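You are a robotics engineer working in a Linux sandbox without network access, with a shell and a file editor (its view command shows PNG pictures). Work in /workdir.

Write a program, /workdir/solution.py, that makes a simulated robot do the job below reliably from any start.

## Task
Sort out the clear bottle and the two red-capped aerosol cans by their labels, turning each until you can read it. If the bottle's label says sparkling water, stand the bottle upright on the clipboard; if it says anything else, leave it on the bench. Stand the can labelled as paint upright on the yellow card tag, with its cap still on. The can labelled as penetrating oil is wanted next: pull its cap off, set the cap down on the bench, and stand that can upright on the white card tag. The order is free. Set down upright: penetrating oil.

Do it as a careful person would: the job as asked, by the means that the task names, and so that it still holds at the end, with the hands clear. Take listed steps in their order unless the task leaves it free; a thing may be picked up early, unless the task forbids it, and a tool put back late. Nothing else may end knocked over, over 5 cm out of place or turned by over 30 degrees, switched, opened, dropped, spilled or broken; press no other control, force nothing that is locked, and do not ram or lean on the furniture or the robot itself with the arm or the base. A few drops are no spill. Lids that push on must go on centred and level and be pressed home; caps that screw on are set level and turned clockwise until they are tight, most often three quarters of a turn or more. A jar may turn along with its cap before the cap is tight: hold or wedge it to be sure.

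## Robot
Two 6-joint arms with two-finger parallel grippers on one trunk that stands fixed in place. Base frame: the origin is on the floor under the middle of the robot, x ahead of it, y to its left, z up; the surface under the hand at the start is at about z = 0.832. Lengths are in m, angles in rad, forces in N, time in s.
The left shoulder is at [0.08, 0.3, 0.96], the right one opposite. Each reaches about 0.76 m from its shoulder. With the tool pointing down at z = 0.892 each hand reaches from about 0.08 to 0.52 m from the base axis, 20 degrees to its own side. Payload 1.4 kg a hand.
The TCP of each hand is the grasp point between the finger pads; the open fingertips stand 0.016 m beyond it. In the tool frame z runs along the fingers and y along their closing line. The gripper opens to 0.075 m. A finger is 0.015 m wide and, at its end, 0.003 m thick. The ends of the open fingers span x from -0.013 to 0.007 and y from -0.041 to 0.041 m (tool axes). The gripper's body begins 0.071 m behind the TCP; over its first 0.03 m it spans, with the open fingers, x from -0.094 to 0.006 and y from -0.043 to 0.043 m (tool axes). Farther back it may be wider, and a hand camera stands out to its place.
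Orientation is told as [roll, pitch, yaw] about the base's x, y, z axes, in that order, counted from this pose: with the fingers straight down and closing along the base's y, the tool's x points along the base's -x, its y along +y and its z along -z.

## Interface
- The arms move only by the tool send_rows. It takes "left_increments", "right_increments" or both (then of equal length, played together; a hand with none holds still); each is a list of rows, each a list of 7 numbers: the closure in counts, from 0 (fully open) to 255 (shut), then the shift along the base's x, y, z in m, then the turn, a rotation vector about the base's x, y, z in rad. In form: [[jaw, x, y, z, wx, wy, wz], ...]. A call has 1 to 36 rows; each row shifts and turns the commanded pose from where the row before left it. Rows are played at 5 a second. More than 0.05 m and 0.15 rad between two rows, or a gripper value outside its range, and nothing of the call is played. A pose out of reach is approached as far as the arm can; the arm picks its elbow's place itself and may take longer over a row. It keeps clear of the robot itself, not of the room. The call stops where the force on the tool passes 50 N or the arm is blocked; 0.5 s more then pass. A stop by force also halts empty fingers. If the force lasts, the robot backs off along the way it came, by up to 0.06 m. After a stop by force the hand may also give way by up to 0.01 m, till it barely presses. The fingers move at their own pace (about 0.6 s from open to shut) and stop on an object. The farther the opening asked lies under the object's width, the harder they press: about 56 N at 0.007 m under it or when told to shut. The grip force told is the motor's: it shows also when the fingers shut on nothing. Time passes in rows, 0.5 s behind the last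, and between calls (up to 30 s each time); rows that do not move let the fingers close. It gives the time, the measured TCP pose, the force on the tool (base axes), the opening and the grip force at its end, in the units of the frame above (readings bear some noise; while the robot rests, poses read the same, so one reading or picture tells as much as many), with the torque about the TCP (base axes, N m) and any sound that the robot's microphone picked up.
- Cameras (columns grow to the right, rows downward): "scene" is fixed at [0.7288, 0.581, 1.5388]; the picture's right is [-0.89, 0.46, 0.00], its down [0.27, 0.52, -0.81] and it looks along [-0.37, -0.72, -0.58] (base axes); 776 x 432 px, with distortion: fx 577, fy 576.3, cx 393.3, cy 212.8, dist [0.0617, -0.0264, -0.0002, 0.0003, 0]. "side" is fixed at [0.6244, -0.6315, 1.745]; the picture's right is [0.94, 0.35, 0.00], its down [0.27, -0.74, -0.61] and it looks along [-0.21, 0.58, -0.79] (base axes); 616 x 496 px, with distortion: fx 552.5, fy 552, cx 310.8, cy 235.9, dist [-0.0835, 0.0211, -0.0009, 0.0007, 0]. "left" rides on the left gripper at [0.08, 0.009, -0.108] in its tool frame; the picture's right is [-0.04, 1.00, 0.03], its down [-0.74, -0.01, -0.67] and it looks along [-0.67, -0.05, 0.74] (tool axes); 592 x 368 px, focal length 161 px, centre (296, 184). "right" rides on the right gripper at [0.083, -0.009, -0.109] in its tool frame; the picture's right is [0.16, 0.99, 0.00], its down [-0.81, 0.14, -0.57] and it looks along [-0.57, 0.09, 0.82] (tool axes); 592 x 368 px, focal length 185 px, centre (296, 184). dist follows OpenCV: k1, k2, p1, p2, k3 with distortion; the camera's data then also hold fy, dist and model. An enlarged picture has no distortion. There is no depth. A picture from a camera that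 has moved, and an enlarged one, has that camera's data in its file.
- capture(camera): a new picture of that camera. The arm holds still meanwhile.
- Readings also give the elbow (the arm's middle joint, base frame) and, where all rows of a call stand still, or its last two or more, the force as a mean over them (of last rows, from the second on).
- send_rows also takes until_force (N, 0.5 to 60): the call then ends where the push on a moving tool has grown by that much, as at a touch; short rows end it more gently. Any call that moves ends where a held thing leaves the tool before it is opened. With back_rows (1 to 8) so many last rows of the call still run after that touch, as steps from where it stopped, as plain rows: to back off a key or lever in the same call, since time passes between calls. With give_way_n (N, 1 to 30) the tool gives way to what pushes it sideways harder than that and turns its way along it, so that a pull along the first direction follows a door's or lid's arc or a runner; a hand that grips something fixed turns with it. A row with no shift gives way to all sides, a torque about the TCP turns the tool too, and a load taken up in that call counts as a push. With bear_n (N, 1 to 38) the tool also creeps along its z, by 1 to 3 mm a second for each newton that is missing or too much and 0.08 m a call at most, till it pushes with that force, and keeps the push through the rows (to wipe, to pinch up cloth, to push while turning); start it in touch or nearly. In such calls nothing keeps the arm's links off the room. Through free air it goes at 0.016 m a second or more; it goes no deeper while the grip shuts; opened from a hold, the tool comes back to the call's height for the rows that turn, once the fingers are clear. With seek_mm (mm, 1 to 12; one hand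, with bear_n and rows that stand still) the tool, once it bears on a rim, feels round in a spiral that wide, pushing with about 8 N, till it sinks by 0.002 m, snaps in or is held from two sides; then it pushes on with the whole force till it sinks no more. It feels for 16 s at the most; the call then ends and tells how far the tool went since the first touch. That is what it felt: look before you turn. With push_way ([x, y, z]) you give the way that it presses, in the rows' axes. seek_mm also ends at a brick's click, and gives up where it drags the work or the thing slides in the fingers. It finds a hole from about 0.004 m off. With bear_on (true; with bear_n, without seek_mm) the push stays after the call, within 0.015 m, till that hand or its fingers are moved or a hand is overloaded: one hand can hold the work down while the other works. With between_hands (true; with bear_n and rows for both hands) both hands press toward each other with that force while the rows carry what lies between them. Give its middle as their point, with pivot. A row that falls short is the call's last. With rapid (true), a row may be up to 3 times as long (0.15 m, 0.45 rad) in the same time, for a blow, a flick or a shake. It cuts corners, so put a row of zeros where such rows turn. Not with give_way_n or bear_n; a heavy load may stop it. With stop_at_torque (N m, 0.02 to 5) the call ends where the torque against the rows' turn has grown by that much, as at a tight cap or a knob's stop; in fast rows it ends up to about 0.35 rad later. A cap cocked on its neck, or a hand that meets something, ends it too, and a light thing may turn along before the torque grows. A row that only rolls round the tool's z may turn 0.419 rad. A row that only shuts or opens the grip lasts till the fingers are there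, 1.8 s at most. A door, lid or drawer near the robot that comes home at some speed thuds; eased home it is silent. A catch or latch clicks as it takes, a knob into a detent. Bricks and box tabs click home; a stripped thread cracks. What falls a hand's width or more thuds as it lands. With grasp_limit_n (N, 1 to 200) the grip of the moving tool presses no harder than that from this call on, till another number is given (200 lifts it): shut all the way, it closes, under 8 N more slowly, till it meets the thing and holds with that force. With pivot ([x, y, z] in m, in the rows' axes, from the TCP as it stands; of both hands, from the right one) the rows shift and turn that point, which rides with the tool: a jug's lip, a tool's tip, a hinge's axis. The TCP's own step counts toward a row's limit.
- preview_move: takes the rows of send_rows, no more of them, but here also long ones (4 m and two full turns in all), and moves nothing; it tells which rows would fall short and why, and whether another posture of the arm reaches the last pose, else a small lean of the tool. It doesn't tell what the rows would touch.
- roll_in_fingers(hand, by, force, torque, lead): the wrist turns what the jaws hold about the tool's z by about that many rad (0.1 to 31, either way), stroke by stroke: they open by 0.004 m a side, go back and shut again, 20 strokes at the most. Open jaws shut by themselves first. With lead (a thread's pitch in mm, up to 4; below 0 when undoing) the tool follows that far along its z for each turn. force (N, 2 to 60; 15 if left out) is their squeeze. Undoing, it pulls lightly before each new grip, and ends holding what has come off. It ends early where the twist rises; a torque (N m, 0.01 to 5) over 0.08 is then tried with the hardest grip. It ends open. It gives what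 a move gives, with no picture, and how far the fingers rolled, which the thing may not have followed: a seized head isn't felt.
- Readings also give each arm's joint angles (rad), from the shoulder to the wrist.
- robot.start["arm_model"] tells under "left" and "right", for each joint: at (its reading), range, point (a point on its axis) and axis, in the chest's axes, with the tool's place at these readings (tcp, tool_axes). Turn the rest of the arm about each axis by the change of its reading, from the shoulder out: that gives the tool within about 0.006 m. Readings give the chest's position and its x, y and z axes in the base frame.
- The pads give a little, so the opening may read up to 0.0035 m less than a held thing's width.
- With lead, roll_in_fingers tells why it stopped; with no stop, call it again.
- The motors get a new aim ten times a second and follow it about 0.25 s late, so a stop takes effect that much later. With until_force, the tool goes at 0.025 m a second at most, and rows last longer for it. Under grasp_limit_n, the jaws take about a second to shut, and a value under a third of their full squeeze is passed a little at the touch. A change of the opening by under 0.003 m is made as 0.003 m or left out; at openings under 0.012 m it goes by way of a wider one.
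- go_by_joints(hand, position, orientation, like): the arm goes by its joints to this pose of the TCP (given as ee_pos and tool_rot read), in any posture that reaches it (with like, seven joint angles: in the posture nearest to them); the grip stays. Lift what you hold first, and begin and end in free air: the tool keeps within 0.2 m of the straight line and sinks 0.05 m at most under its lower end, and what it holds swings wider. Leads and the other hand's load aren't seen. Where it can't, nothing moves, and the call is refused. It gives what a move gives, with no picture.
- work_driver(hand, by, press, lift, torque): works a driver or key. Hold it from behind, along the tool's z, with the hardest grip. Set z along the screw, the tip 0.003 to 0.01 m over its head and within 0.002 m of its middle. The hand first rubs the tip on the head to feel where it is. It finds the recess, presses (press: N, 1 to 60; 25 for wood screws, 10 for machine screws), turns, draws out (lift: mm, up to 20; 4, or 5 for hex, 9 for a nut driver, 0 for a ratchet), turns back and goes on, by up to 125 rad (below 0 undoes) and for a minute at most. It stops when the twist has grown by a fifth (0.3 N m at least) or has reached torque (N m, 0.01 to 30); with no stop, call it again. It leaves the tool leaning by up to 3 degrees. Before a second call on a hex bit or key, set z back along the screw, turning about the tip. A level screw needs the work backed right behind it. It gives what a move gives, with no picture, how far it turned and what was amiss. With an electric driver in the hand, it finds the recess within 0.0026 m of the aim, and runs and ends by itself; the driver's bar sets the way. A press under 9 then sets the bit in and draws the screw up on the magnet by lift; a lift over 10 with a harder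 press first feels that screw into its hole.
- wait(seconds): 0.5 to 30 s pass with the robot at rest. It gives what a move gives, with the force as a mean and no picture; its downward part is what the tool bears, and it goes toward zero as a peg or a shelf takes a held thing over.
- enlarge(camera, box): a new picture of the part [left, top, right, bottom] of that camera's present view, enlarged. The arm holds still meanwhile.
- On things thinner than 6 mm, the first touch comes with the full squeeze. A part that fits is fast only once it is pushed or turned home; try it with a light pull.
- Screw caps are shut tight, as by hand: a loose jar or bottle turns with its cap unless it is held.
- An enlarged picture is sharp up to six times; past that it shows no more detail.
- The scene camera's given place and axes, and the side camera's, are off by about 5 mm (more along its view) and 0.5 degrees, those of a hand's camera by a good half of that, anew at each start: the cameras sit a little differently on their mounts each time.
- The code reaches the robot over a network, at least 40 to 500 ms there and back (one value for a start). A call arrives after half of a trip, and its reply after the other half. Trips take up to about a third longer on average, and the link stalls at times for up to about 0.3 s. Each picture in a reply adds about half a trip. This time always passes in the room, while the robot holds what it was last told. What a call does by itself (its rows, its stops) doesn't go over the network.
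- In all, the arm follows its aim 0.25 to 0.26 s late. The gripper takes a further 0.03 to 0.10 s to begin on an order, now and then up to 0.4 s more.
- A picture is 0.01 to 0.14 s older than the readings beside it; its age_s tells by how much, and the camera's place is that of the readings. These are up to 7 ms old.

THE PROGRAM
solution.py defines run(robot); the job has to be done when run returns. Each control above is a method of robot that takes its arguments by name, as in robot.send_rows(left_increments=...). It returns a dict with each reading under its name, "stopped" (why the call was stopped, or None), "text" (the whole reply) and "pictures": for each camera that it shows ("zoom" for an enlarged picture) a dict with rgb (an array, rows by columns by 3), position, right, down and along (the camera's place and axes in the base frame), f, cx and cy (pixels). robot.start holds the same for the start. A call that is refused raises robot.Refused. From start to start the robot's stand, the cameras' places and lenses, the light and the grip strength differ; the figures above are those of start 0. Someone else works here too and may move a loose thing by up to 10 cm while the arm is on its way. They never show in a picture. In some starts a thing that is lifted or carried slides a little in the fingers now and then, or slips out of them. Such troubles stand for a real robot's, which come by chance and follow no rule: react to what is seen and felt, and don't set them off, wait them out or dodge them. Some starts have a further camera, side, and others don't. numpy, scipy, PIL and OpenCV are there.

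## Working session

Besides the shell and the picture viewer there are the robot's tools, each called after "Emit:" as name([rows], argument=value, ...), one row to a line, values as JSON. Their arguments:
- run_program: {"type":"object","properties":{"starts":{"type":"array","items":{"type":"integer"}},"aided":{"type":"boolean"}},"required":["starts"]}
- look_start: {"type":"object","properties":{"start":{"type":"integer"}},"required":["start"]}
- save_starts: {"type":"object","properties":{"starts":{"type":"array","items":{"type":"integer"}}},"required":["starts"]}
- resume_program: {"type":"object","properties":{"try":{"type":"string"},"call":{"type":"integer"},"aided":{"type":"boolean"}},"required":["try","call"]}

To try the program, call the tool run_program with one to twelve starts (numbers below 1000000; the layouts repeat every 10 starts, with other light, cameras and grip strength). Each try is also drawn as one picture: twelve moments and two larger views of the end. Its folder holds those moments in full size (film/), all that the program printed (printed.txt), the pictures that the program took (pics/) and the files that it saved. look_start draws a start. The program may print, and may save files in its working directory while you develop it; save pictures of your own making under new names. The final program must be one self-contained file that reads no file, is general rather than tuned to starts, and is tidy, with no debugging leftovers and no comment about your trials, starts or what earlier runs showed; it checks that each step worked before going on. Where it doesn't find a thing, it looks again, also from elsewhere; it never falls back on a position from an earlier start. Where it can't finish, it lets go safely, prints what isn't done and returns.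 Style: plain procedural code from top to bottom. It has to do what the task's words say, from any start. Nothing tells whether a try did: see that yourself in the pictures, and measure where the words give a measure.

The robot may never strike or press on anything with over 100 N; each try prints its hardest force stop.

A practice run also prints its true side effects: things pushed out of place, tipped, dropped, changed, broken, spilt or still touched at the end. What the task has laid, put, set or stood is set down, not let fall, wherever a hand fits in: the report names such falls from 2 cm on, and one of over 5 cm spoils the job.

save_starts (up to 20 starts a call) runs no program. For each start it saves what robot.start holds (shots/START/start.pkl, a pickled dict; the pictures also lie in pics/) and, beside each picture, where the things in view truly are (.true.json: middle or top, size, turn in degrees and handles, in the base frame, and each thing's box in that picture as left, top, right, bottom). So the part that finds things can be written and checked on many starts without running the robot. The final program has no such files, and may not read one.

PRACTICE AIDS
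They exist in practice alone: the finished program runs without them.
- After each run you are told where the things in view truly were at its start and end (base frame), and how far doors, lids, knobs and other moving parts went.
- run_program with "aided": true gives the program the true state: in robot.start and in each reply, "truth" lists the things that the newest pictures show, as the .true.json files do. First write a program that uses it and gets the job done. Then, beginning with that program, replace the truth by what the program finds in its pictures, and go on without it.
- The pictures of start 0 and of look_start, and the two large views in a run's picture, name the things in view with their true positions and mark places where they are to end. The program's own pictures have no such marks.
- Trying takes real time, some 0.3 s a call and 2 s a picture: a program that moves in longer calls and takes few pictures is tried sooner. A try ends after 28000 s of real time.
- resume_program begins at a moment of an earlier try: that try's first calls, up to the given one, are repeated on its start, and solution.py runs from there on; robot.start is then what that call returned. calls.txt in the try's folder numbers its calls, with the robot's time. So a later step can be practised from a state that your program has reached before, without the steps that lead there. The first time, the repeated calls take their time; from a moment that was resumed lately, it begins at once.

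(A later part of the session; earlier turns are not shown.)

```bash
cd /workdir && cat src/70_handle.py src/80_job.py
```

```text
# ---------------------------------------------------------------- handling things

def require(condition, otherwise):
    if not condition:
        raise RuntimeError(otherwise)


def check_unmoved(cell):
    """Raises where something shows at a new spot. A sighting that a survey has since refuted counts no more."""
    for name, now in scan(cell, cell["fixed"][0]).items():
        item = named(cell, name)
        sightings = item.setdefault("sightings", [])
        if now["clear"] and item["at"] is not None:
            if dist([item["at"]] + sightings, now["at"]).min() > 0.01 + item["within"]:
                sightings.append(now["at"])
                raise RuntimeError(name + " seems to have moved")


def grasp(cell, hand, thing, pose, squeeze):
    """Comes down behind the thing, goes in round it under the hand's camera, and shuts the fingers on it."""
    behind = shifted(pose, back=STANDOFF, up=0.01)
    travel(cell, hand, overhead(cell, hand, behind))
    check_unmoved(cell)
    cell["nearby"][hand] = thing
    move(cell, hand, behind, 0.12)
    check_unmoved(cell)
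    fit = measure(cell, hand, [thing["shape"]], thing["at"], 0.04, 0.04, strictness=0.7)
    require(fit, thing["name"] + " isn't before the hand")
    align_hand(cell, hand, fit, thing["at"])
    for back in (0.055, 0.032):
        move(cell, hand, shifted(pose, back=back), 0.05)
        fit = measure(cell, hand, [thing["shape"]], thing["at"], 0.012, 0.008, 0.03, strictness=0.6)
        require(fit, thing["name"] + " isn't before the hand")
        cell["offset"][hand] = cell["offset"][hand] + thing["at"] - foot_at_height(cell, hand, fit, thing["at"][2])
    move(cell, hand, shifted(pose, back=-0.002), 0.05)
    require(dist(pose_of(cell, hand), pose) < 0.01, "the hand didn't get round " + thing["name"])
    set_jaws(cell, hand, SHUT, grasp_limit_n=squeeze)
    require(0.045 < gap(cell, hand) < 0.072, "the fingers missed " + thing["name"])
    cell["grip"][hand] = {"floor": pose_of(cell, hand)[2], "slid": 0.0, "picture": None}


def look_for_slide(cell, hand):
    """How far the held container has slid down in the fingers, by its look in the hand's camera then and now."""
    grip, thing = cell["grip"][hand], cell["nearby"][hand]
    fit, height = {"foot": thing["at"], "axis": UP, "shape": thing["shape"]}, thing["shape"]["grip"]
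    sheets = [unrolled(dict(grip["picture"], rgb=pic["rgb"]), fit, height - 0.11, height + 0.045, 0.0005)
              for pic in (grip["picture"], picture(cell, hand))]
    then, now = [np.tanh(cv2.Sobel(cv2.GaussianBlur(np.log(np.float32(sheet) + 20), (0, 0), 2), -1, 0, 1))
                 for sheet in sheets]
    _, likeness, _, (_, row) = cv2.minMaxLoc(cv2.matchTemplate(now[:, 15:-15], then[10:180, 25:-25],
                                                               cv2.TM_CCOEFF_NORMED))
    grip["slid"] = 0.0005 * (row - 10) if likeness > 0.3 else pose_of(cell, hand)[2] - grip["floor"]
    print("slide %.1f likeness %.2f" % (grip["slid"] * 1e3, likeness))  # DEV
    return grip["slid"]


def look_from_outside(cell, hand):
    """Corrects the hand's place by where the fixed cameras see the container that it holds."""
    grip, thing, pose = cell["grip"][hand], cell["nearby"][hand], pose_of(cell, hand)
    foot = np.r_[pose[:2], cell["bench"] + pose[2] - grip["floor"] - grip["slid"]]
    errors = [foot_at_height(cell, camera, fit, foot[2]) - foot for camera in cell["fixed"]
              if (fit := measure(cell, camera, [thing["shape"]], foot, 0.02, 0.02, strictness=0.85))]
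    print("hover", np.round(np.array(errors) * 1e3).tolist())  # DEV
    if errors:
        cell["offset"][hand] = cell["offset"][hand] + np.mean(errors, 0)


def lift(cell, hand):
    """Takes the weight over bit by bit, so that the soft arm neither tilts nor drags the thing, and raises it."""
    start = pose_of(cell, hand)
    cell["grip"][hand]["picture"] = picture(cell, hand)
    for load in np.arange(1.6, 14, 0.8):
        bear(cell, **{hand: load})
        if pose_of(cell, hand)[2] > start[2] + 0.007:
            break
    for _ in range(4):
        move(cell, hand, shifted(start, up=LIFT), 0.06)
        if pose_of(cell, hand)[2] > start[2] + LIFT / 2:
            return
    raise RuntimeError(cell["nearby"][hand]["name"] + " didn't come up")


def set_down(cell, hand):
    """Lowers what the hand holds until it sinks no more and the bench bears its weight."""
    grip = cell["grip"][hand]
    for _ in range(4):
        pose = pose_of(cell, hand)
        above = pose[2] - grip["floor"] - grip["slid"]
        if above > 0.012:
            move(cell, hand, shifted(pose, up=0.004 - above), 0.06)
        elif cell["load"][hand]:
            bear(cell, **{hand: 0})
    for load in np.arange(-0.7, -5, -0.7):
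        height = pose_of(cell, hand)[2]
        bear(cell, **{hand: load})
        if pose_of(cell, hand)[2] > height - 0.0012:
            break
    bear(cell, **{hand: load + 1})


def let_go(cell, hand):
    """Sets down what the hand holds, opens it, backs away from the thing as far as there's room, and parks."""
    thing = cell["nearby"][hand]
    if cell["grip"][hand]:
        if gap(cell, hand) > 0.045:
            set_down(cell, hand)
        thing["at"] = np.r_[pose_of(cell, hand)[:2], cell["bench"]]
    if cell["jaw"][hand] != OPEN:
        set_jaws(cell, hand, OPEN)
    cell["grip"][hand], cell["nearby"][hand], cell["load"][hand] = None, None, 0
    if thing is not None:
        pose = pose_of(cell, hand)
        way = np.linspace(pose, shifted(pose, back=max(STANDOFF - dist(pose, thing["at"]), 0), up=0.02), 7)
        free = np.cumprod(hazard(cell, hand, way[1:], thing) < hazard(cell, hand, pose, thing) + TOO_RISKY / 2)
        move(cell, hand, way[free.sum()], 0.06)
    park(cell, hand)


def carry(cell, plan):
    """Carries a container low and leg by leg. One that slides far in the fingers is set down for a new grip."""
    hand, thing, path = plan["hand"], plan["thing"], plan["path"]
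    require(plan["cost"] < TOO_RISKY, "there is no safe way for " + thing["name"])
    print("carry", thing["name"], hand, round(plan["cost"]), np.round(path[[0, len(path) // 2, -1]][:, [0, 1, 3]] * [1000, 1000, 57.3]).tolist())  # DEV
    grasp(cell, hand, thing, path[0], thing["shape"]["squeeze"])
    lift(cell, hand)
    for pose, height in [(pose, LIFT) for pose in legs_of(path)] + [(path[-1], 0.008)]:
        slid = look_for_slide(cell, hand)
        if slid > 0.012 and outside_bench(cell, pose_of(cell, hand)) < 0.045:
            break
        if height < LIFT:
            look_from_outside(cell, hand)
        move(cell, hand, shifted(pose, up=cell["grip"][hand]["floor"] + slid + height - pose[2]), 0.08)
    let_go(cell, hand)


def pull_apart(cell, holder, puller):
    """One hand pulls up ever harder while the other holds down as hard, until the cap comes away."""
    start = pose_of(cell, puller)
    apart = start[2] - pose_of(cell, holder)[2]
    for force in np.arange(1.5, 26, 1.5):
        bear(cell, **{puller: force, holder: -force})
        if pose_of(cell, puller)[2] - pose_of(cell, holder)[2] > apart + 0.007:
            cell["load"][puller] = 0
            for rise in (CAP_RISE / 2, CAP_RISE):
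                move(cell, puller, shifted(start, back=0.002, up=rise), 0.08)
            return
    bear(cell, left=0, right=0)
    raise RuntimeError("the cap doesn't come off")


def put_cap(cell, hand, cap, spot):
    move(cell, hand, shifted(spot, up=LIFT), 0.1)
    require(gap(cell, hand) > 0.045, "the cap has left the fingers")
    let_go(cell, hand)
    cap["put at"] = cap["at"]


def uncap(cell, can, cap, plan):
    """One hand holds the can where it stands; the other pulls the cap off, brings it low and sets it down."""
    holder, puller, shape = plan["holder"], other_hand(plan["holder"]), can["shape"]
    cap.update(shape=shape["cap"], shapes=[], at=None)
    drop = shape["height"] - cap["shape"]["height"]
    beside = shifted(plan["pull"], back=0.095, up=LIFT - drop)
    cost, spot = plan_cap_spot(cell, puller, cap, beside, plan["hold"])
    print("uncap", holder, round(plan["cost"]), np.degrees([plan["hold"][3], plan["pull"][3]]), round(cost), spot)  # DEV
    require(max(plan["cost"], cost) < TOO_RISKY, "there is no room to pull the cap off and set it down")
    grasp(cell, holder, can, plan["hold"], shape["squeeze"])
    grasp(cell, puller, can, plan["pull"], cap["shape"]["squeeze"])
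    can["shapes"] = [shape["bare"], shape]
    pull_apart(cell, holder, puller)
    HOOK(cell, "cap above", puller)  # DEV
    move(cell, puller, shifted(plan["pull"], back=0.095, up=CAP_RISE), 0.18)
    cell["nearby"][puller] = cap
    cell["grip"][puller]["floor"] -= drop
    HOOK(cell, "cap beside", puller)  # DEV
    move(cell, puller, beside, 0.12)
    put_cap(cell, puller, cap, spot)
    can.update(shape=shape["bare"], shapes=[shape["bare"]])
    let_go(cell, holder)


def move_cap(cell, cap, plan):
    print("movecap", plan)  # DEV
    require(plan["cost"] < TOO_RISKY, "there is no room to take the cap up")
    grasp(cell, plan["hand"], cap, plan["take"], cap["shape"]["squeeze"])
    move(cell, plan["hand"], shifted(plan["take"], up=LIFT), 0.06)
    put_cap(cell, plan["hand"], cap, plan["spot"])


# ---------------------------------------------------------------- the job

# The products: the words (or their stems) that tell them, the container they come in, and where they belong.
PRODUCTS = {"sparkling water": {"words": ("sparkling", "water"), "shape": BOTTLE, "place": "clipboard"},
            "paint": {"words": ("paint",), "shape": TALL_CAN, "place": "yellow tag"},
            "penetrating oil": {"words": ("penetra", "oil"), "shape": SHORT_CAN, "place": "white tag"}}
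BOTTLE_LABELS, CAN_LABELS = ["sparkling water"], ["paint", "penetrating oil"]


def new_cell(robot):
    """All that the program knows about the robot and the bench."""
    start = robot.start
    things = [{"name": "one can", "shapes": [TALL_CAN, SHORT_CAN], "labels": CAN_LABELS},
              {"name": "the other can", "shapes": [SHORT_CAN, TALL_CAN], "labels": CAN_LABELS},
              {"name": "the bottle", "shapes": [BOTTLE], "labels": BOTTLE_LABELS},
              {"name": "flask", "shapes": [FLASK], "within": 0.05},
              {"name": "the cap", "shapes": [], "put at": None}]
    places = [dict(SHEET, name="clipboard", colour="white"), dict(TAG, name="white tag", colour="white"),
              dict(TAG, name="yellow tag", colour="yellow")]
    return {"robot": robot, "reply": start, "fixed": [name for name in ("scene", "side") if name in start["pictures"]],
            "bench": start["right_ee_pos"][2] - 0.053,
            "things": [{"at": None, "label": None, "within": 0.015, **thing} for thing in things],
            "places": [dict(place, at=None) for place in places], "stands": [],
            "offset": dict.fromkeys(start["pictures"], np.zeros(3)), "trim": dict.fromkeys(SIDE, np.eye(3)),
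            "seat": dict.fromkeys(SIDE, np.zeros(3)), "jaw": dict.fromkeys(SIDE, OPEN), "load": dict.fromkeys(SIDE, 0),
            "nearby": dict.fromkeys(SIDE), "grip": dict.fromkeys(SIDE)}


def find_all(cell):
    for hand in SIDE:
        park(cell, hand)
        shift, support = camera_seat(picture(cell, hand), *tool(cell, hand))
        print("seat", shift, support)  # DEV
        if support > 0.25:
            cell["seat"][hand] = cell["seat"][hand] + shift
    needed = containers(cell) + cell["places"]
    found = survey(cell, needed, every_camera=True)
    common_error = np.median(list(cell["offset"].values()), 0) * [1, 1, 0]
    cell["offset"] = {camera: offset - common_error for camera, offset in cell["offset"].items()}
    for item in cell["things"] + cell["places"]:
        item["at"] = item["at"] - common_error if item["name"] in found else None
    for item in needed:
        require(item["name"] in found, item["name"] + " isn't to be seen")


def identify(thing, label):
    thing.update(PRODUCTS[label], label=label, shapes=[PRODUCTS[label]["shape"]])


def read_from(cell, camera, thing):
    """Tells whether this camera can read the thing's label, and notes what that says."""
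    sheet = label_sheet(cell, camera, thing)
    for label in thing["labels"]:
        print("words", thing["name"], camera, label, sheet is not None and [round(float(word_score(sheet, word)), 2) for word in PRODUCTS[label]["words"]])  # DEV
        if sheet is not None and all(word_score(sheet, word) > 0.77 for word in PRODUCTS[label]["words"]):
            identify(thing, label)
    return thing["label"] is not None


def read_all_round(cell, thing):
    """Tries every camera where it is, then takes a hand's camera round the thing."""
    if any(read_from(cell, camera, thing) for camera in cell["fixed"] + list(SIDE)):
        return
    viewed = [np.pi]
    while thing["label"] is None and len(viewed) < 7 and (vantage := next_vantage(cell, thing, viewed)):
        hand, pose = vantage
        travel(cell, hand, pose)
        viewed.append(bearing(lens(cell, hand)["position"] - thing["at"]))
        print("vantage", np.degrees(viewed[-1]))  # DEV
        read_from(cell, hand, thing)
        park(cell, hand)


def read_labels(cell):
    """Reads each label, turning its container while no side in view tells what it holds."""
    for thing in containers(cell):
        for turns in range(3):
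            if thing["label"] is None and turns:
                require(thing["name"] in survey(cell, [thing]), thing["name"] + " isn't to be seen")
                carry(cell, plan_turn(cell, thing))
            if thing["label"] is None:
                read_all_round(cell, thing)
    cans = [thing for thing in containers(cell) if thing["labels"] is CAN_LABELS]
    unread = set(CAN_LABELS) - {can["label"] for can in cans}
    for can in cans:
        if can["label"] is None and len(unread) == 1:
            identify(can, unread.pop())
            print("Only one can's label could be read; the other can is taken for", can["label"])
    require(not unread, "the cans' labels couldn't be told apart")


def misplaced(cell):
    """The containers that don't stand where their labels send them, each with that place."""
    return [(thing, place) for thing in containers(cell) for place in cell["places"]
            if thing.get("place") == place["name"] and dist(thing["at"], place["at"]) > place["within"]]


def stand_in_places(cell):
    """Carries containers until a fresh look shows each upright in its place."""
    for _ in range(12):
        found = survey(cell, containers(cell) + [place for _, place in misplaced(cell)])
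        cell["stands"] += [thing["at"] for thing in containers(cell) if thing["name"] in found
                           and all(dist(thing["at"], spot) > 0.04 for spot in cell["stands"])]
        jobs = [(thing, place) for thing, place in misplaced(cell) if thing["name"] in found]
        if not jobs:
            for thing in containers(cell):
                require(thing["name"] in found, thing["name"] + " isn't seen standing")
            return
        carry(cell, plan_order(cell, jobs))
    raise RuntimeError("the containers don't stay in their places")


def open_oil_can(cell):
    """Pulls the oil can's cap off, after moving the can if both hands haven't room where it stands."""
    can = next(thing for thing in containers(cell) if thing["label"] == "penetrating oil")
    for _ in range(4):
        require(can["name"] in survey(cell, [can]), "the oil can isn't seen standing")
        if not can["shape"]["capped"]:
            return
        plan = plan_uncap(cell, can, can["at"])
        if plan["cost"] < TOO_RISKY:
            uncap(cell, can, named(cell, "the cap"), plan)
        else:
            spot = min(free_spots(cell, can) + [can["at"]], key=lambda spot: plan_uncap(cell, can, spot)["cost"])
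            require(plan_uncap(cell, can, spot)["cost"] < TOO_RISKY, "there is no room to pull the cap off")
            carry(cell, plan_carry(cell, can, spot))
    raise RuntimeError("the cap is still on")


def check_cap(cell):
    """Makes sure that the cap stands where it was put; one that fell or has shifted is taken up and set down anew."""
    cap = named(cell, "the cap")
    cap["shapes"] = [cap["shape"]]
    for _ in range(3):
        require(cap["name"] in survey(cell, [cap]), "the cap isn't seen standing")
        if cap["put at"] is not None and dist(cap["at"], cap["put at"]) < 0.04:
            return
        move_cap(cell, cap, plan_cap_move(cell, cap))
    raise RuntimeError("the cap doesn't stay where it is put")


def attempt(cell, step, tries=6):
    """Tells whether the step succeeded in a few tries; after a failed one both hands let go safely."""
    troubles = (RuntimeError, ValueError, cv2.error, cell["robot"].Refused)
    for _ in range(tries):
        try:
            step(cell)
            return True
        except troubles as trouble:
            print("Trouble:", trouble)
        for hand in 2 * sorted(SIDE, key=lambda hand: -pose_of(cell, hand)[2]):
            try:
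                let_go(cell, hand)
            except troubles as trouble:
                print("Trouble in letting go:", trouble)
    return False


def run(robot):
    cell = new_cell(robot)
    if not attempt(cell, find_all):
        print("Not done: the containers and their places weren't all found, so nothing is sorted.")
        return
    if not attempt(cell, read_labels):
        print("Not done: the labels couldn't be read, so nothing is sorted.")
        return
    attempt(cell, stand_in_places)
    if not attempt(cell, open_oil_can):
        print("Not done: the oil can's cap isn't off.")
    elif not attempt(cell, check_cap, 3):
        print("Not done: the cap isn't seen set down on the bench.")
    if not attempt(cell, stand_in_places):
        print("Not done: not every container is seen standing in its place.")
```

```bash
cd /workdir && ls runs | tail -20; cat dev/trace.py dev/x_drop.py
```

```text
010_start52
010_start53
010_start55
010_start56
010_start57
011_start58
011_start59
011_start62
012_start58
013_start58
013_start61
013_start65
014_start58
014_start60
014_start64
014_start65
015_start63
015_start66
015_start67
015_start68


import pickle, types, time
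_run = run
globals().setdefault("HOOK",lambda *a:None)
def run(robot):
    LOG=[];out=open('trace.txt','w');say=print
    def note(*a):
        s=' '.join(str(x) for x in a);out.write(s+'\n');out.flush()
        if s[:4] in('Trou','Not ','Only'): say(s[:110])
    globals()['print']=note
    np.set_printoptions(precision=4,suppress=True,linewidth=200)
    import sys
    n=[0,0];last={}
    def wrapped(name):
        def f(**k):
            r=getattr(robot,name)(**k);n[0]+=1
            st=[];fr=sys._getframe(1);cell=None
            while fr and fr.f_code.co_name!='run':
                if fr.f_code.co_name[0]!='<': st.append(fr.f_code.co_name)
                cell=fr.f_locals.get('cell',cell);fr=fr.f_back
            e=dict(n=n[0],name=name,args=k,stack=st,reply={a:b for a,b in r.items() if a not in('pictures',)})
            if cell: e['cell']=pickle.loads(pickle.dumps({a:b for a,b in cell.items() if a in('offset','trim','seat','things','places','bench','load')}));e['cell']['floor']={h:g and g['floor'] for h,g in cell['grip'].items()}
            if r.get('pictures'):
                n[1]+=1;e['pic']=n[1]
                for c,p in r['pictures'].items():
                    e['cam']={a:b for a,b in (corrected(cell,k['camera'],p) if cell else p).items() if a!='rgb'}
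                note('  #%d'%n[0],name,k['camera'],'<'.join(st[1:5]))
            elif name=='send_rows':
              for h in SIDE:
                if h+'_increments' not in k: continue
                cell['reply']=r;rows=np.array(k[h+'_increments']);p=pose_of(cell,h)
                note('  #%d'%n[0],'t%.0f'%r['clock'],h[0],'d%d,%d,%d'%tuple(np.rint(rows[:,1:4].sum(0)*1e3)),'p%.0f,%.0f,%.1f'%tuple((p[:3]-cell['bench']*UP)*1e3),'r%.0f,%.1f,%.1f'%(*np.degrees(p[3:]),np.degrees(tool(cell,h)[1][2,1])),'L%.1f'%cell['load'][h],'F%.0f,%.0f,%.0f'%tuple(r[h+'_contact_force']),'g%.1f'%(r[h+'_finger_gap']*1e3),'<'.join([s for s in st if s not in('play','move')][:2]),r['stopped'] or '',r.get('heard') or '','SHORT' if 'short' in r['text'] or 'reach' in r['text'] else '')
            LOG.append(e);return r
        return f
    start=robot.start
    if globals().get('NO_SIDE',lambda s:False)(start): start=dict(start,pictures={c:p for c,p in start['pictures'].items() if c!='side'});note('NO SIDE')
    proxy=types.SimpleNamespace(start=start,Refused=robot.Refused,**{k:wrapped(k) for k in('send_rows','capture','enlarge','wait','preview_move','go_by_joints')})
    try: _run(proxy)
    finally:
        note('cpu',time.process_time());pickle.dump(LOG,open('log.pkl','wb'))

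DONE=set()
def HOOK(cell,where,hand):
    if where==WHERE and where not in DONE:
        DONE.add(where)
        cell["robot"].send_rows(**{hand+"_increments":[[20,0,0,0,0,0,0]]*3})
        cell["reply"]=cell["robot"].send_rows(**{hand+"_increments":[[255,0,0,0,0,0,0]]*5})
        raise RuntimeError("test drop")
WHERE="cap above"
```

```bash
cd /workdir; ls runs/015_start68; grep -nE 'uncap|movecap|Trouble|Not done|put_cap|pull_apart|set_down' runs/015_start68/trace.txt | tail -90
```

```text
calls.txt
film
film.png
log.pkl
pics
printed.txt
solution.py
trace.txt
394:  #204 capture scene check_unmoved<grasp<uncap<open_oil_can
408:  #208 t261 r d1,3,-229 p455,98,108.5 r105,13.0,0.2 L0.0 F-1,-0,2 g74.9 grasp<uncap   
409:  #209 capture scene check_unmoved<grasp<uncap<open_oil_can
421:  #213 enlarge right measure<grasp<uncap<open_oil_can
423:  #214 t265 r d-14,14,-10 p449,120,98.8 r105,12.0,-0.8 L0.0 F0,-0,2 g74.9 grasp<uncap   
424:  #215 enlarge right measure<grasp<uncap<open_oil_can
426:  #216 t267 r d-10,24,-2 p436,142,93.2 r106,12.5,0.7 L0.0 F-6,-4,1 g74.9 grasp<uncap   
427:  #217 enlarge right measure<grasp<uncap<open_oil_can
429:  #218 t269 r d-3,35,4 p433,177,97.6 r105,12.7,-0.0 L0.0 F-7,-5,0 g74.9 grasp<uncap   
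432:  #221 capture scene check_unmoved<grasp<uncap<open_oil_can
444:  #225 t278 l d2,1,-123 p408,273,170.6 r-74,45.3,0.0 L0.0 F-1,0,2 g74.9 grasp<uncap   
445:  #226 capture scene check_unmoved<grasp<uncap<open_oil_can
457:  #230 enlarge left measure<grasp<uncap<open_oil_can
459:  #231 t282 l d6,-29,-21 p413,245,153.3 r-75,46.5,0.7 L0.0 F-1,0,2 g74.9 grasp<uncap   
460:  #232 enlarge left measure<grasp<uncap<open_oil_can
462:  #233 t284 l d5,-24,2 p420,220,154.2 r-75,45.6,-0.5 L0.0 F1,2,2 g74.9 grasp<uncap   
463:  #234 enlarge left measure<grasp<uncap<open_oil_can
465:  #235 t286 l d7,-35,1 p428,188,156.2 r-75,45.1,-0.4 L0.0 F-3,0,-1 g74.9 grasp<uncap   
467:  #237 t289 l d2,-2,5 p427,187,155.3 r-75,45.3,-0.8 L1.5 F-2,1,-1 g64.2 bear<pull_apart   
468:  #237 t289 r d-1,-2,-11 p434,177,97.4 r105,12.7,0.1 L-1.5 F-0,-1,2 g65.0 bear<pull_apart   
469:  #238 t290 l d2,-2,5 p427,187,155.5 r-75,45.3,-0.8 L3.0 F-6,0,-4 g64.2 bear<pull_apart   
470:  #238 t290 r d-2,-2,-11 p434,177,96.7 r105,12.8,0.2 L-3.0 F-2,-2,5 g65.0 bear<pull_apart   
471:  #239 t292 l d2,-2,5 p427,187,156.0 r-75,45.3,-0.8 L4.5 F-2,1,-3 g64.2 bear<pull_apart   
472:  #239 t292 r d-2,-3,-11 p434,177,96.2 r105,13.1,0.3 L-4.5 F-4,-3,4 g65.0 bear<pull_apart   
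473:  #240 t293 l d2,-2,5 p427,187,156.3 r-75,45.3,-0.8 L6.0 F1,1,-2 g64.2 bear<pull_apart   
474:  #240 t293 r d-2,-3,-11 p435,177,95.8 r105,13.0,0.4 L-6.0 F-1,-2,8 g65.0 bear<pull_apart   
475:  #241 t294 l d1,-2,5 p427,187,156.7 r-75,45.2,-0.7 L7.5 F1,2,-3 g64.2 bear<pull_apart   
476:  #241 t294 r d-2,-3,-11 p435,177,95.0 r105,13.1,0.4 L-7.5 F-1,-2,8 g65.0 bear<pull_apart   
477:  #242 t296 l d1,-2,6 p427,187,157.0 r-75,45.2,-0.8 L9.0 F3,2,-4 g64.2 bear<pull_apart   
478:  #242 t296 r d-3,-3,-11 p435,177,94.5 r105,13.1,0.4 L-9.0 F-0,-1,10 g65.0 bear<pull_apart   
479:  #243 t297 l d1,-2,6 p433,177,177.3 r-76,41.3,1.5 L10.5 F-1,1,-1 g64.2 bear<pull_apart  pop 
480:  #243 t297 r d-3,-3,-11 p435,177,94.1 r104,13.0,0.5 L-10.5 F2,-1,12 g65.0 bear<pull_apart  pop 
481:  #244 t298 l d-7,13,3 p432,184,191.3 r-76,42.7,2.7 L0.0 F-2,-1,-2 g64.2 pull_apart<uncap   
482:  #245 t299 l d-6,5,14 p425,190,207.0 r-75,45.1,0.7 L0.0 F-6,-1,-4 g64.2 pull_apart<uncap   
483:  #246 t301 l d0,0,0 p427,190,208.1 r-75,45.3,0.8 L0.0 F-4,-1,-1 g69.2 HOOK<uncap   
484:  #247 t305 l d0,0,0 p426,190,207.6 r-75,45.4,0.4 L0.0 F-2,-0,-0 g0.0 HOOK<uncap   
485:Trouble: test drop
490:  #252 t316 r d15,20,76 p434,178,98.0 r105,12.6,-0.1 L0.0 F-4,-4,1 g65.0 bear<set_down   
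491:  #253 t317 r d-1,-1,-5 p434,178,97.6 r105,12.7,-0.1 L-0.7 F-4,-3,0 g65.0 bear<set_down   
492:  #254 t318 r d1,1,7 p434,178,98.1 r105,12.7,-0.0 L0.3 F0,-1,2 g65.0 bear<set_down   
523:uncap right 8 [100. -80.] 5 [0.4993 0.3645 0.8576 0.1745 0.8   ]
525:  #268 capture scene check_unmoved<grasp<uncap<open_oil_can
539:  #272 t342 r d2,2,-228 p450,86,109.6 r100,12.7,-0.1 L0.0 F-2,-1,3 g74.9 grasp<uncap   
540:  #273 capture scene check_unmoved<grasp<uncap<open_oil_can
552:  #277 enlarge right measure<grasp<uncap<open_oil_can
554:  #278 t346 r d-13,25,-16 p448,111,97.7 r100,12.4,-0.7 L0.0 F-0,-0,2 g74.9 grasp<uncap   
555:  #279 enlarge right measure<grasp<uncap<open_oil_can
557:  #280 t348 r d-9,24,-1 p436,134,91.4 r100,12.7,0.6 L0.0 F4,-0,-1 g74.9 grasp<uncap   
558:  #281 enlarge right measure<grasp<uncap<open_oil_can
560:  #282 t350 r d-1,36,6 p435,169,99.2 r100,12.4,-0.3 L0.0 F-4,-4,0 g74.9 grasp<uncap   
563:  #285 capture scene check_unmoved<grasp<uncap<open_oil_can
575:  #289 t358 l d5,1,-124 p418,268,167.1 r-80,44.9,0.2 L0.0 F-5,-2,-3 g74.9 grasp<uncap   
576:  #290 capture scene check_unmoved<grasp<uncap<open_oil_can
588:  #294 enlarge left measure<grasp<uncap<open_oil_can
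590:  #295 t363 l d5,-38,2 p423,238,155.4 r-80,45.8,0.3 L0.0 F-7,-0,-4 g74.9 grasp<uncap   
591:  #296 enlarge left measure<grasp<uncap<open_oil_can
593:  #297 t365 l d2,-24,0 p424,214,155.4 r-80,46.2,-0.4 L0.0 F-3,1,-1 g74.9 grasp<uncap   
594:  #298 enlarge left measure<grasp<uncap<open_oil_can
596:  #299 t367 l d7,-34,0 p432,180,153.5 r-80,45.9,-0.6 L0.0 F-7,1,-4 g74.9 grasp<uncap   
598:  #301 t370 l d1,-2,5 p431,179,154.2 r-80,45.9,-0.9 L1.5 F-1,1,-0 g64.6 bear<pull_apart   
599:  #301 t370 r d-2,-2,-12 p436,170,98.5 r100,12.4,0.1 L-1.5 F-4,-4,3 g65.4 bear<pull_apart   
600:  #302 t372 l d1,-2,5 p431,180,155.4 r-80,45.7,-0.8 L3.0 F-3,0,-3 g64.6 bear<pull_apart   
601:  #302 t372 r d-2,-3,-12 p436,170,98.0 r100,12.7,0.1 L-3.0 F-3,-3,3 g65.4 bear<pull_apart   
602:  #303 t373 l d1,-2,5 p431,179,157.8 r-80,45.5,-0.8 L4.5 F1,1,0 g64.6 bear<pull_apart   
603:  #303 t373 r d-2,-3,-11 p436,170,97.4 r100,12.7,0.2 L-4.5 F-2,-2,5 g65.4 bear<pull_apart   
604:  #304 t374 l d1,-2,5 p432,178,161.3 r-80,44.9,-0.6 L6.0 F3,1,-0 g64.6 bear<pull_apart   
605:  #304 t374 r d-3,-3,-11 p436,170,96.5 r100,12.8,0.2 L-6.0 F-2,-4,8 g65.4 bear<pull_apart   
606:  #305 t376 l d-1,3,17 p434,181,182.1 r-80,45.6,1.5 L0.0 F-4,0,-4 g64.6 pull_apart<uncap   
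607:  #306 t377 l d-4,0,22 p433,179,210.6 r-80,44.7,1.8 L0.0 F-8,0,-6 g64.6 pull_apart<uncap   
608:  #307 t378 l d-18,97,-6 p429,217,205.0 r-80,45.2,0.7 L0.0 F4,0,2 g64.6 uncap<open_oil_can   SHORT
609:  #308 t381 l d-14,59,-152 p415,268,71.5 r-80,42.4,1.8 L0.0 F-0,0,3 g64.2 uncap<open_oil_can   
610:  #309 t386 l d85,96,-18 p492,372,37.7 r9,48.9,-1.8 L0.0 F-8,-2,-1 g64.2 put_cap<uncap   
611:  #310 t387 l d0,0,-10 p496,374,30.8 r10,48.2,0.1 L0.0 F4,1,2 g64.2 set_down<let_go   
612:  #311 t388 l d-3,0,-3 p495,374,29.2 r10,48.6,0.1 L-0.7 F-1,0,1 g64.2 bear<set_down   
613:  #312 t390 l d-3,0,-3 p492,373,25.6 r10,49.2,0.2 L-1.4 F-0,1,2 g64.2 bear<set_down   
614:  #313 t391 l d-3,0,-3 p491,373,24.4 r10,49.3,0.3 L-2.1 F1,0,2 g64.2 bear<set_down   
615:  #314 t392 l d-3,0,-3 p491,373,24.3 r10,49.5,0.2 L-2.8 F-0,-0,0 g64.2 bear<set_down   
616:  #315 t393 l d4,1,4 p491,374,24.5 r10,49.5,0.3 L-1.8 F2,0,2 g64.2 bear<set_down   
618:  #317 t397 l d-83,-15,20 p407,358,38.4 r10,50.4,0.1 L0.0 F4,1,-0 g74.9 let_go<put_cap   
621:  #320 t404 r d9,11,46 p436,170,99.4 r100,12.5,-0.1 L0.0 F-2,-2,0 g65.4 bear<set_down   
622:  #321 t405 r d-1,-1,-5 p437,170,99.3 r100,12.5,-0.1 L-0.7 F-1,-1,2 g65.4 bear<set_down   
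623:  #322 t406 r d1,2,8 p436,170,99.7 r100,12.4,-0.2 L0.3 F-0,-1,-0 g65.4 bear<set_down   
625:  #324 t410 r d15,-84,20 p453,90,110.9 r100,12.8,0.2 L0.0 F4,3,-2 g74.9 let_go<uncap   
685:movecap {'cost': np.float64(2.275257678904035), 'hand': 'left', 'take': array([0.4256, 0.3387, 0.8576, 0.5236, 0.8   ]), 'spot': array([0.4997, 0.3628, 0.8576, 0.3491, 0.8   ])}
728:Trouble: the cap isn't before the hand
779:movecap {'cost': np.float64(2.659318177276675), 'hand': 'left', 'take': array([0.4186, 0.3403, 0.8576, 0.6109, 0.8   ]), 'spot': array([0.4997, 0.3628, 0.8576, 0.3491, 0.8   ])}
827:Trouble: the fingers missed the cap
879:movecap {'cost': np.float64(2.3695273581304237), 'hand': 'left', 'take': array([0.4293, 0.3386, 0.8576, 0.5236, 0.8   ]), 'spot': array([0.4997, 0.3628, 0.8576, 0.3491, 0.8   ])}
927:Trouble: the fingers missed the cap
932:Not done: the cap isn't seen set down on the bench.
```

```bash
cd /workdir/dev && cat tl.py uc.py; python3 tl.py 015 68 | tail -40
```

```text
# tl.py run start [from to]: truth timeline / detailed moves
from lib import *
n,s=int(sys.argv[1]),int(sys.argv[2]);L=runlog(n,s)
AB={'spray can':'P','penetrating oil can':'O','water bottle':'B','clipboard':'C'}
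def tnamed(T):
    out={}
    for t in T or []:
        if t['name'] in AB: out[AB[t['name']]]=t
        elif t['name']=='bundle tag': out['W' if t['centre'][0]<0.52 else 'Y']=t
        elif t['name']=='lid' and 0.04<t['size'][2]<0.049 and t['size'][0]>.05: out['cap']=t
    return out
def fmt(t,b): return '%d,%d,%d t%d y%d'%(t['centre'][0]*1e3,t['centre'][1]*1e3,round((t['foot_top_z'][0]-b)*1e3),t['tilt'],t['yaw'])
if __name__=='__main__':
  b=[tnamed(e['reply'].get('truth'))['P']['foot_top_z'][0] for e in L if 'P' in tnamed(e['reply'].get('truth'))][:1];b=b[0] if b else 0
  if len(sys.argv)>3:
    last={}
    for e in L:
        if int(sys.argv[3])<=e['n']<=int(sys.argv[4]) and e['name']=='send_rows':
            r=e['reply'];cell=dict(e['cell'],reply=r);N=tnamed(r.get('truth'))
            for h in SIDE:
                if h+'_increments' in e['args']:
                    p=pose_of(cell,h);rows=np.array(e['args'][h+'_increments'])
                    tr=[(k,fmt(t,b)) for k,t in N.items() if dist(t['centre'],p)<.1];tr=[k+' '+v for k,v in tr if last.get(k)!=v and not last.update({k:v})]
                    print(e['n'],h[0],[x for x in e['stack'] if x not in('play','move')][0][:7],'d%d,%d,%d'%tuple(np.rint(rows[:,1:4].sum(0)*1e3)),'p%.0f,%.0f,%.0f'%tuple((p[:3]-cell['bench']*UP)*1e3),'r%.0f,%.0f'%tuple(np.degrees(p[3:])),'L%.1f'%cell['load'][h],'F%d,%d,%d'%tuple(np.rint(r[h+'_contact_force'])),'g%.0f'%(r[h+'_finger_gap']*1e3),'|',*tr,r.get('heard') or '',(r['stopped'] or '')[25:60])
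  else:
    last={};print('bench err %.0f'%((L[5]['cell']['bench']-b)*1e3))
    for e in L:
        if any(v is not None for v in e['cell']['floor'].values()): continue
        for k,t in tnamed(e['reply'].get('truth')).items():
            if k in last and (dist(t['centre'],last[k]['centre'])>.004 or abs(t['tilt']-last[k]['tilt'])>2): print(e['n'],'t%d'%e['reply'].get('clock',0),k,fmt(last[k],b),'->',fmt(t,b),'<'.join([x for x in e['stack'] if x not in('play','move')][:3]));last[k]=t
            last.setdefault(k,t)
# uc.py run starts..: uncap summary
import sys;A=sys.argv[1:];sys.argv=[0,A[0],A[1]]
from tl import *
for s in A[1:]:
    L=runlog(n,int(s));M=[e for e in L if e['name']=='send_rows' and 'uncap' in e['stack']]
    J=[k for k,e in enumerate(M) if e['stack'][1:3]==['set_jaws','grasp']]
    for a,b in zip(J,J[1:]):
        H=[h for h in SIDE if h+'_increments' in M[a]['args']][0];P=other_hand(H)
        if P+'_increments' not in M[b]['args']: continue
        ps=lambda e,h:pose_of(dict(e['cell'],reply=e['reply']),h)
        O=lambda e,k='O':np.array(tnamed(e['reply']['truth']).get(k,{'centre':[np.nan]*3})['centre'])
        at=[t for t in M[b]['cell']['things'] if t['label']=='penetrating oil'][0]['at']
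        w=ahead(ps(M[b],P)[3]);pulls=[e for e in M[b:b+20] if e['stack'][1:3]==['bear','pull_apart']];k=b+len(pulls)
        print(s,'rel %.0f'%np.degrees(wrap(ps(M[b],P)[3]-ps(M[a],H)[3]-np.pi)),'deepH %.0f deepP %.0f'%(1e3*(ps(M[a],H)[:3]-at)@ahead(ps(M[a],H)[3]),1e3*(ps(M[b-1],P)[:3]-at)@w),'pushed %.0f,%.0f'%(1e3*(O(M[b-1])-O(M[b-2]))@w,1e3*(O(M[b])-O(M[b-1]))@w),'gap %.1f'%(1e3*M[b]['reply'][P+'_finger_gap']),'pull',[e['cell']['load'][P] for e in pulls if e['reply'].get('heard')][:1],pulls[-1]['cell']['load'][P],'capz',[np.round((O(e,'cap')-O(e))[2]*1e3-72) .item() for e in M[k:k+4]],'can moved %.0f'%(1e3*dist(O(M[a]),O(M[-1]))))
bench err 5
81 t114 P 505,17,0 t0 y-174 -> 672,71,1 t0 y-176 let_go<carry<stand_in_places
143 t187 B 533,205,0 t0 y22 -> 575,-206,3 t0 y21 let_go<carry<stand_in_places
192 t242 O 507,365,0 t0 y25 -> 428,176,1 t0 y-45 let_go<carry<stand_in_places
192 t242 cap 507,365,130 t0 y25 -> 428,176,131 t0 y-45 let_go<carry<stand_in_places
256 t322 cap 428,176,131 t0 y-45 -> 432,166,122 t14 y-54 let_go<attempt
324 t409 cap 432,166,122 t14 y-54 -> 501,364,-13 t90 y96 let_go<uncap<open_oil_can
```

```bash
cd /workdir/dev && python3 tl.py 015 68 296 326 | cut -c1-200
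```

```text
297 l grasp d2,-24,0 p424,214,155 r-80,46 L0.0 F-3,1,-1 g75 | O 429,178,1 t0 y-45 W 430,183,0 t0 y96 cap 432,166,122 t14 y-54  
299 l grasp d7,-34,0 p432,180,153 r-80,46 L0.0 F-7,1,-4 g75 |  
300 l set_jaw d0,0,0 p431,180,154 r-80,46 L0.0 F1,1,2 g65 | O 430,178,1 t0 y-46 cap 434,166,122 t15 y-52  
301 l bear d1,-2,5 p431,179,154 r-80,46 L1.5 F-1,1,0 g65 | cap 434,165,123 t15 y-52  
301 r bear d-2,-2,-12 p436,170,99 r100,12 L-1.5 F-4,-4,3 g65 |  
302 l bear d1,-2,5 p431,180,155 r-80,46 L3.0 F-3,0,-3 g65 | cap 434,165,124 t15 y-52  
302 r bear d-2,-3,-12 p436,170,98 r100,13 L-3.0 F-3,-3,3 g65 |  
303 l bear d1,-2,5 p431,179,158 r-80,45 L4.5 F1,1,0 g65 | W 431,183,0 t0 y96 cap 435,165,126 t15 y-52  
303 r bear d-2,-3,-11 p436,170,97 r100,13 L-4.5 F-2,-2,5 g65 |  
304 l bear d1,-2,5 p432,178,161 r-80,45 L6.0 F3,1,0 g65 | O 430,178,1 t0 y-45 cap 435,164,129 t14 y-52  
304 r bear d-3,-3,-11 p436,170,97 r100,13 L-6.0 F-2,-4,8 g65 |  
305 l pull_ap d-1,3,17 p434,181,182 r-80,46 L0.0 F-4,0,-4 g65 | cap 439,168,150 t15 y-51  
306 l pull_ap d-4,0,22 p433,179,211 r-80,45 L0.0 F-8,0,-6 g65 | cap 437,165,180 t13 y-52  
307 l uncap d-18,97,-6 p429,217,205 r-80,45 L0.0 F4,0,2 g65 | cap 433,202,174 t14 y-52  
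308 l uncap d-14,59,-152 p415,268,71 r-80,42 L0.0 F0,0,3 g64 | cap 419,239,41 t88 y2  
309 l put_cap d85,96,-18 p492,372,38 r9,49 L0.0 F-8,-2,-1 g64 | cap 505,362,0 t80 y82  
310 l set_dow d0,0,-10 p496,374,31 r10,48 L0.0 F4,1,2 g64 | cap 508,367,-7 t81 y83  
311 l bear d-3,0,-3 p495,374,29 r10,49 L-0.7 F-1,0,1 g64 | cap 507,366,-8 t81 y83  
312 l bear d-3,0,-3 p492,373,26 r10,49 L-1.4 F0,1,2 g64 | cap 504,366,-12 t80 y82  
313 l bear d-3,0,-3 p491,373,24 r10,49 L-2.1 F1,0,2 g64 | cap 503,365,-14 t80 y82  
314 l bear d-3,0,-3 p491,373,24 r10,49 L-2.8 F0,0,0 g64 | cap 503,365,-14 t80 y81  
315 l bear d4,1,4 p491,374,24 r10,49 L-1.8 F2,0,2 g64 |  
316 l set_jaw d0,0,0 p491,373,24 r10,49 L-1.8 F-1,0,1 g75 | cap 501,364,-13 t90 y96  
317 l let_go d-83,-15,20 p407,358,38 r10,50 L0.0 F4,1,0 g75 |  
318 l travel d0,0,212 p403,347,265 r11,59 L0.0 F-5,-1,-6 g75 |  
319 l travel d-163,-77,25 p243,269,293 r-14,51 L0.0 F1,1,1 g75 |  
320 r bear d9,11,46 p436,170,99 r100,13 L0.0 F-2,-2,0 g65 |  
321 r bear d-1,-1,-5 p437,170,99 r100,12 L-0.7 F-1,-1,2 g65 |  
322 r bear d1,2,8 p436,170,100 r100,12 L0.3 F0,-1,0 g65 |  
323 r set_jaw d0,0,0 p436,170,100 r100,12 L0.3 F0,-2,1 g75 |  
324 r let_go d15,-84,20 p453,90,111 r100,13 L0.0 F4,3,-2 g75 |  
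325 r travel d0,0,232 p443,86,340 r90,9 L0.0 F0,-1,-3 g75 |  
326 r travel d-203,-357,-50 p242,-267,294 r15,51 L0.0 F0,1,-2 g75 |  
```

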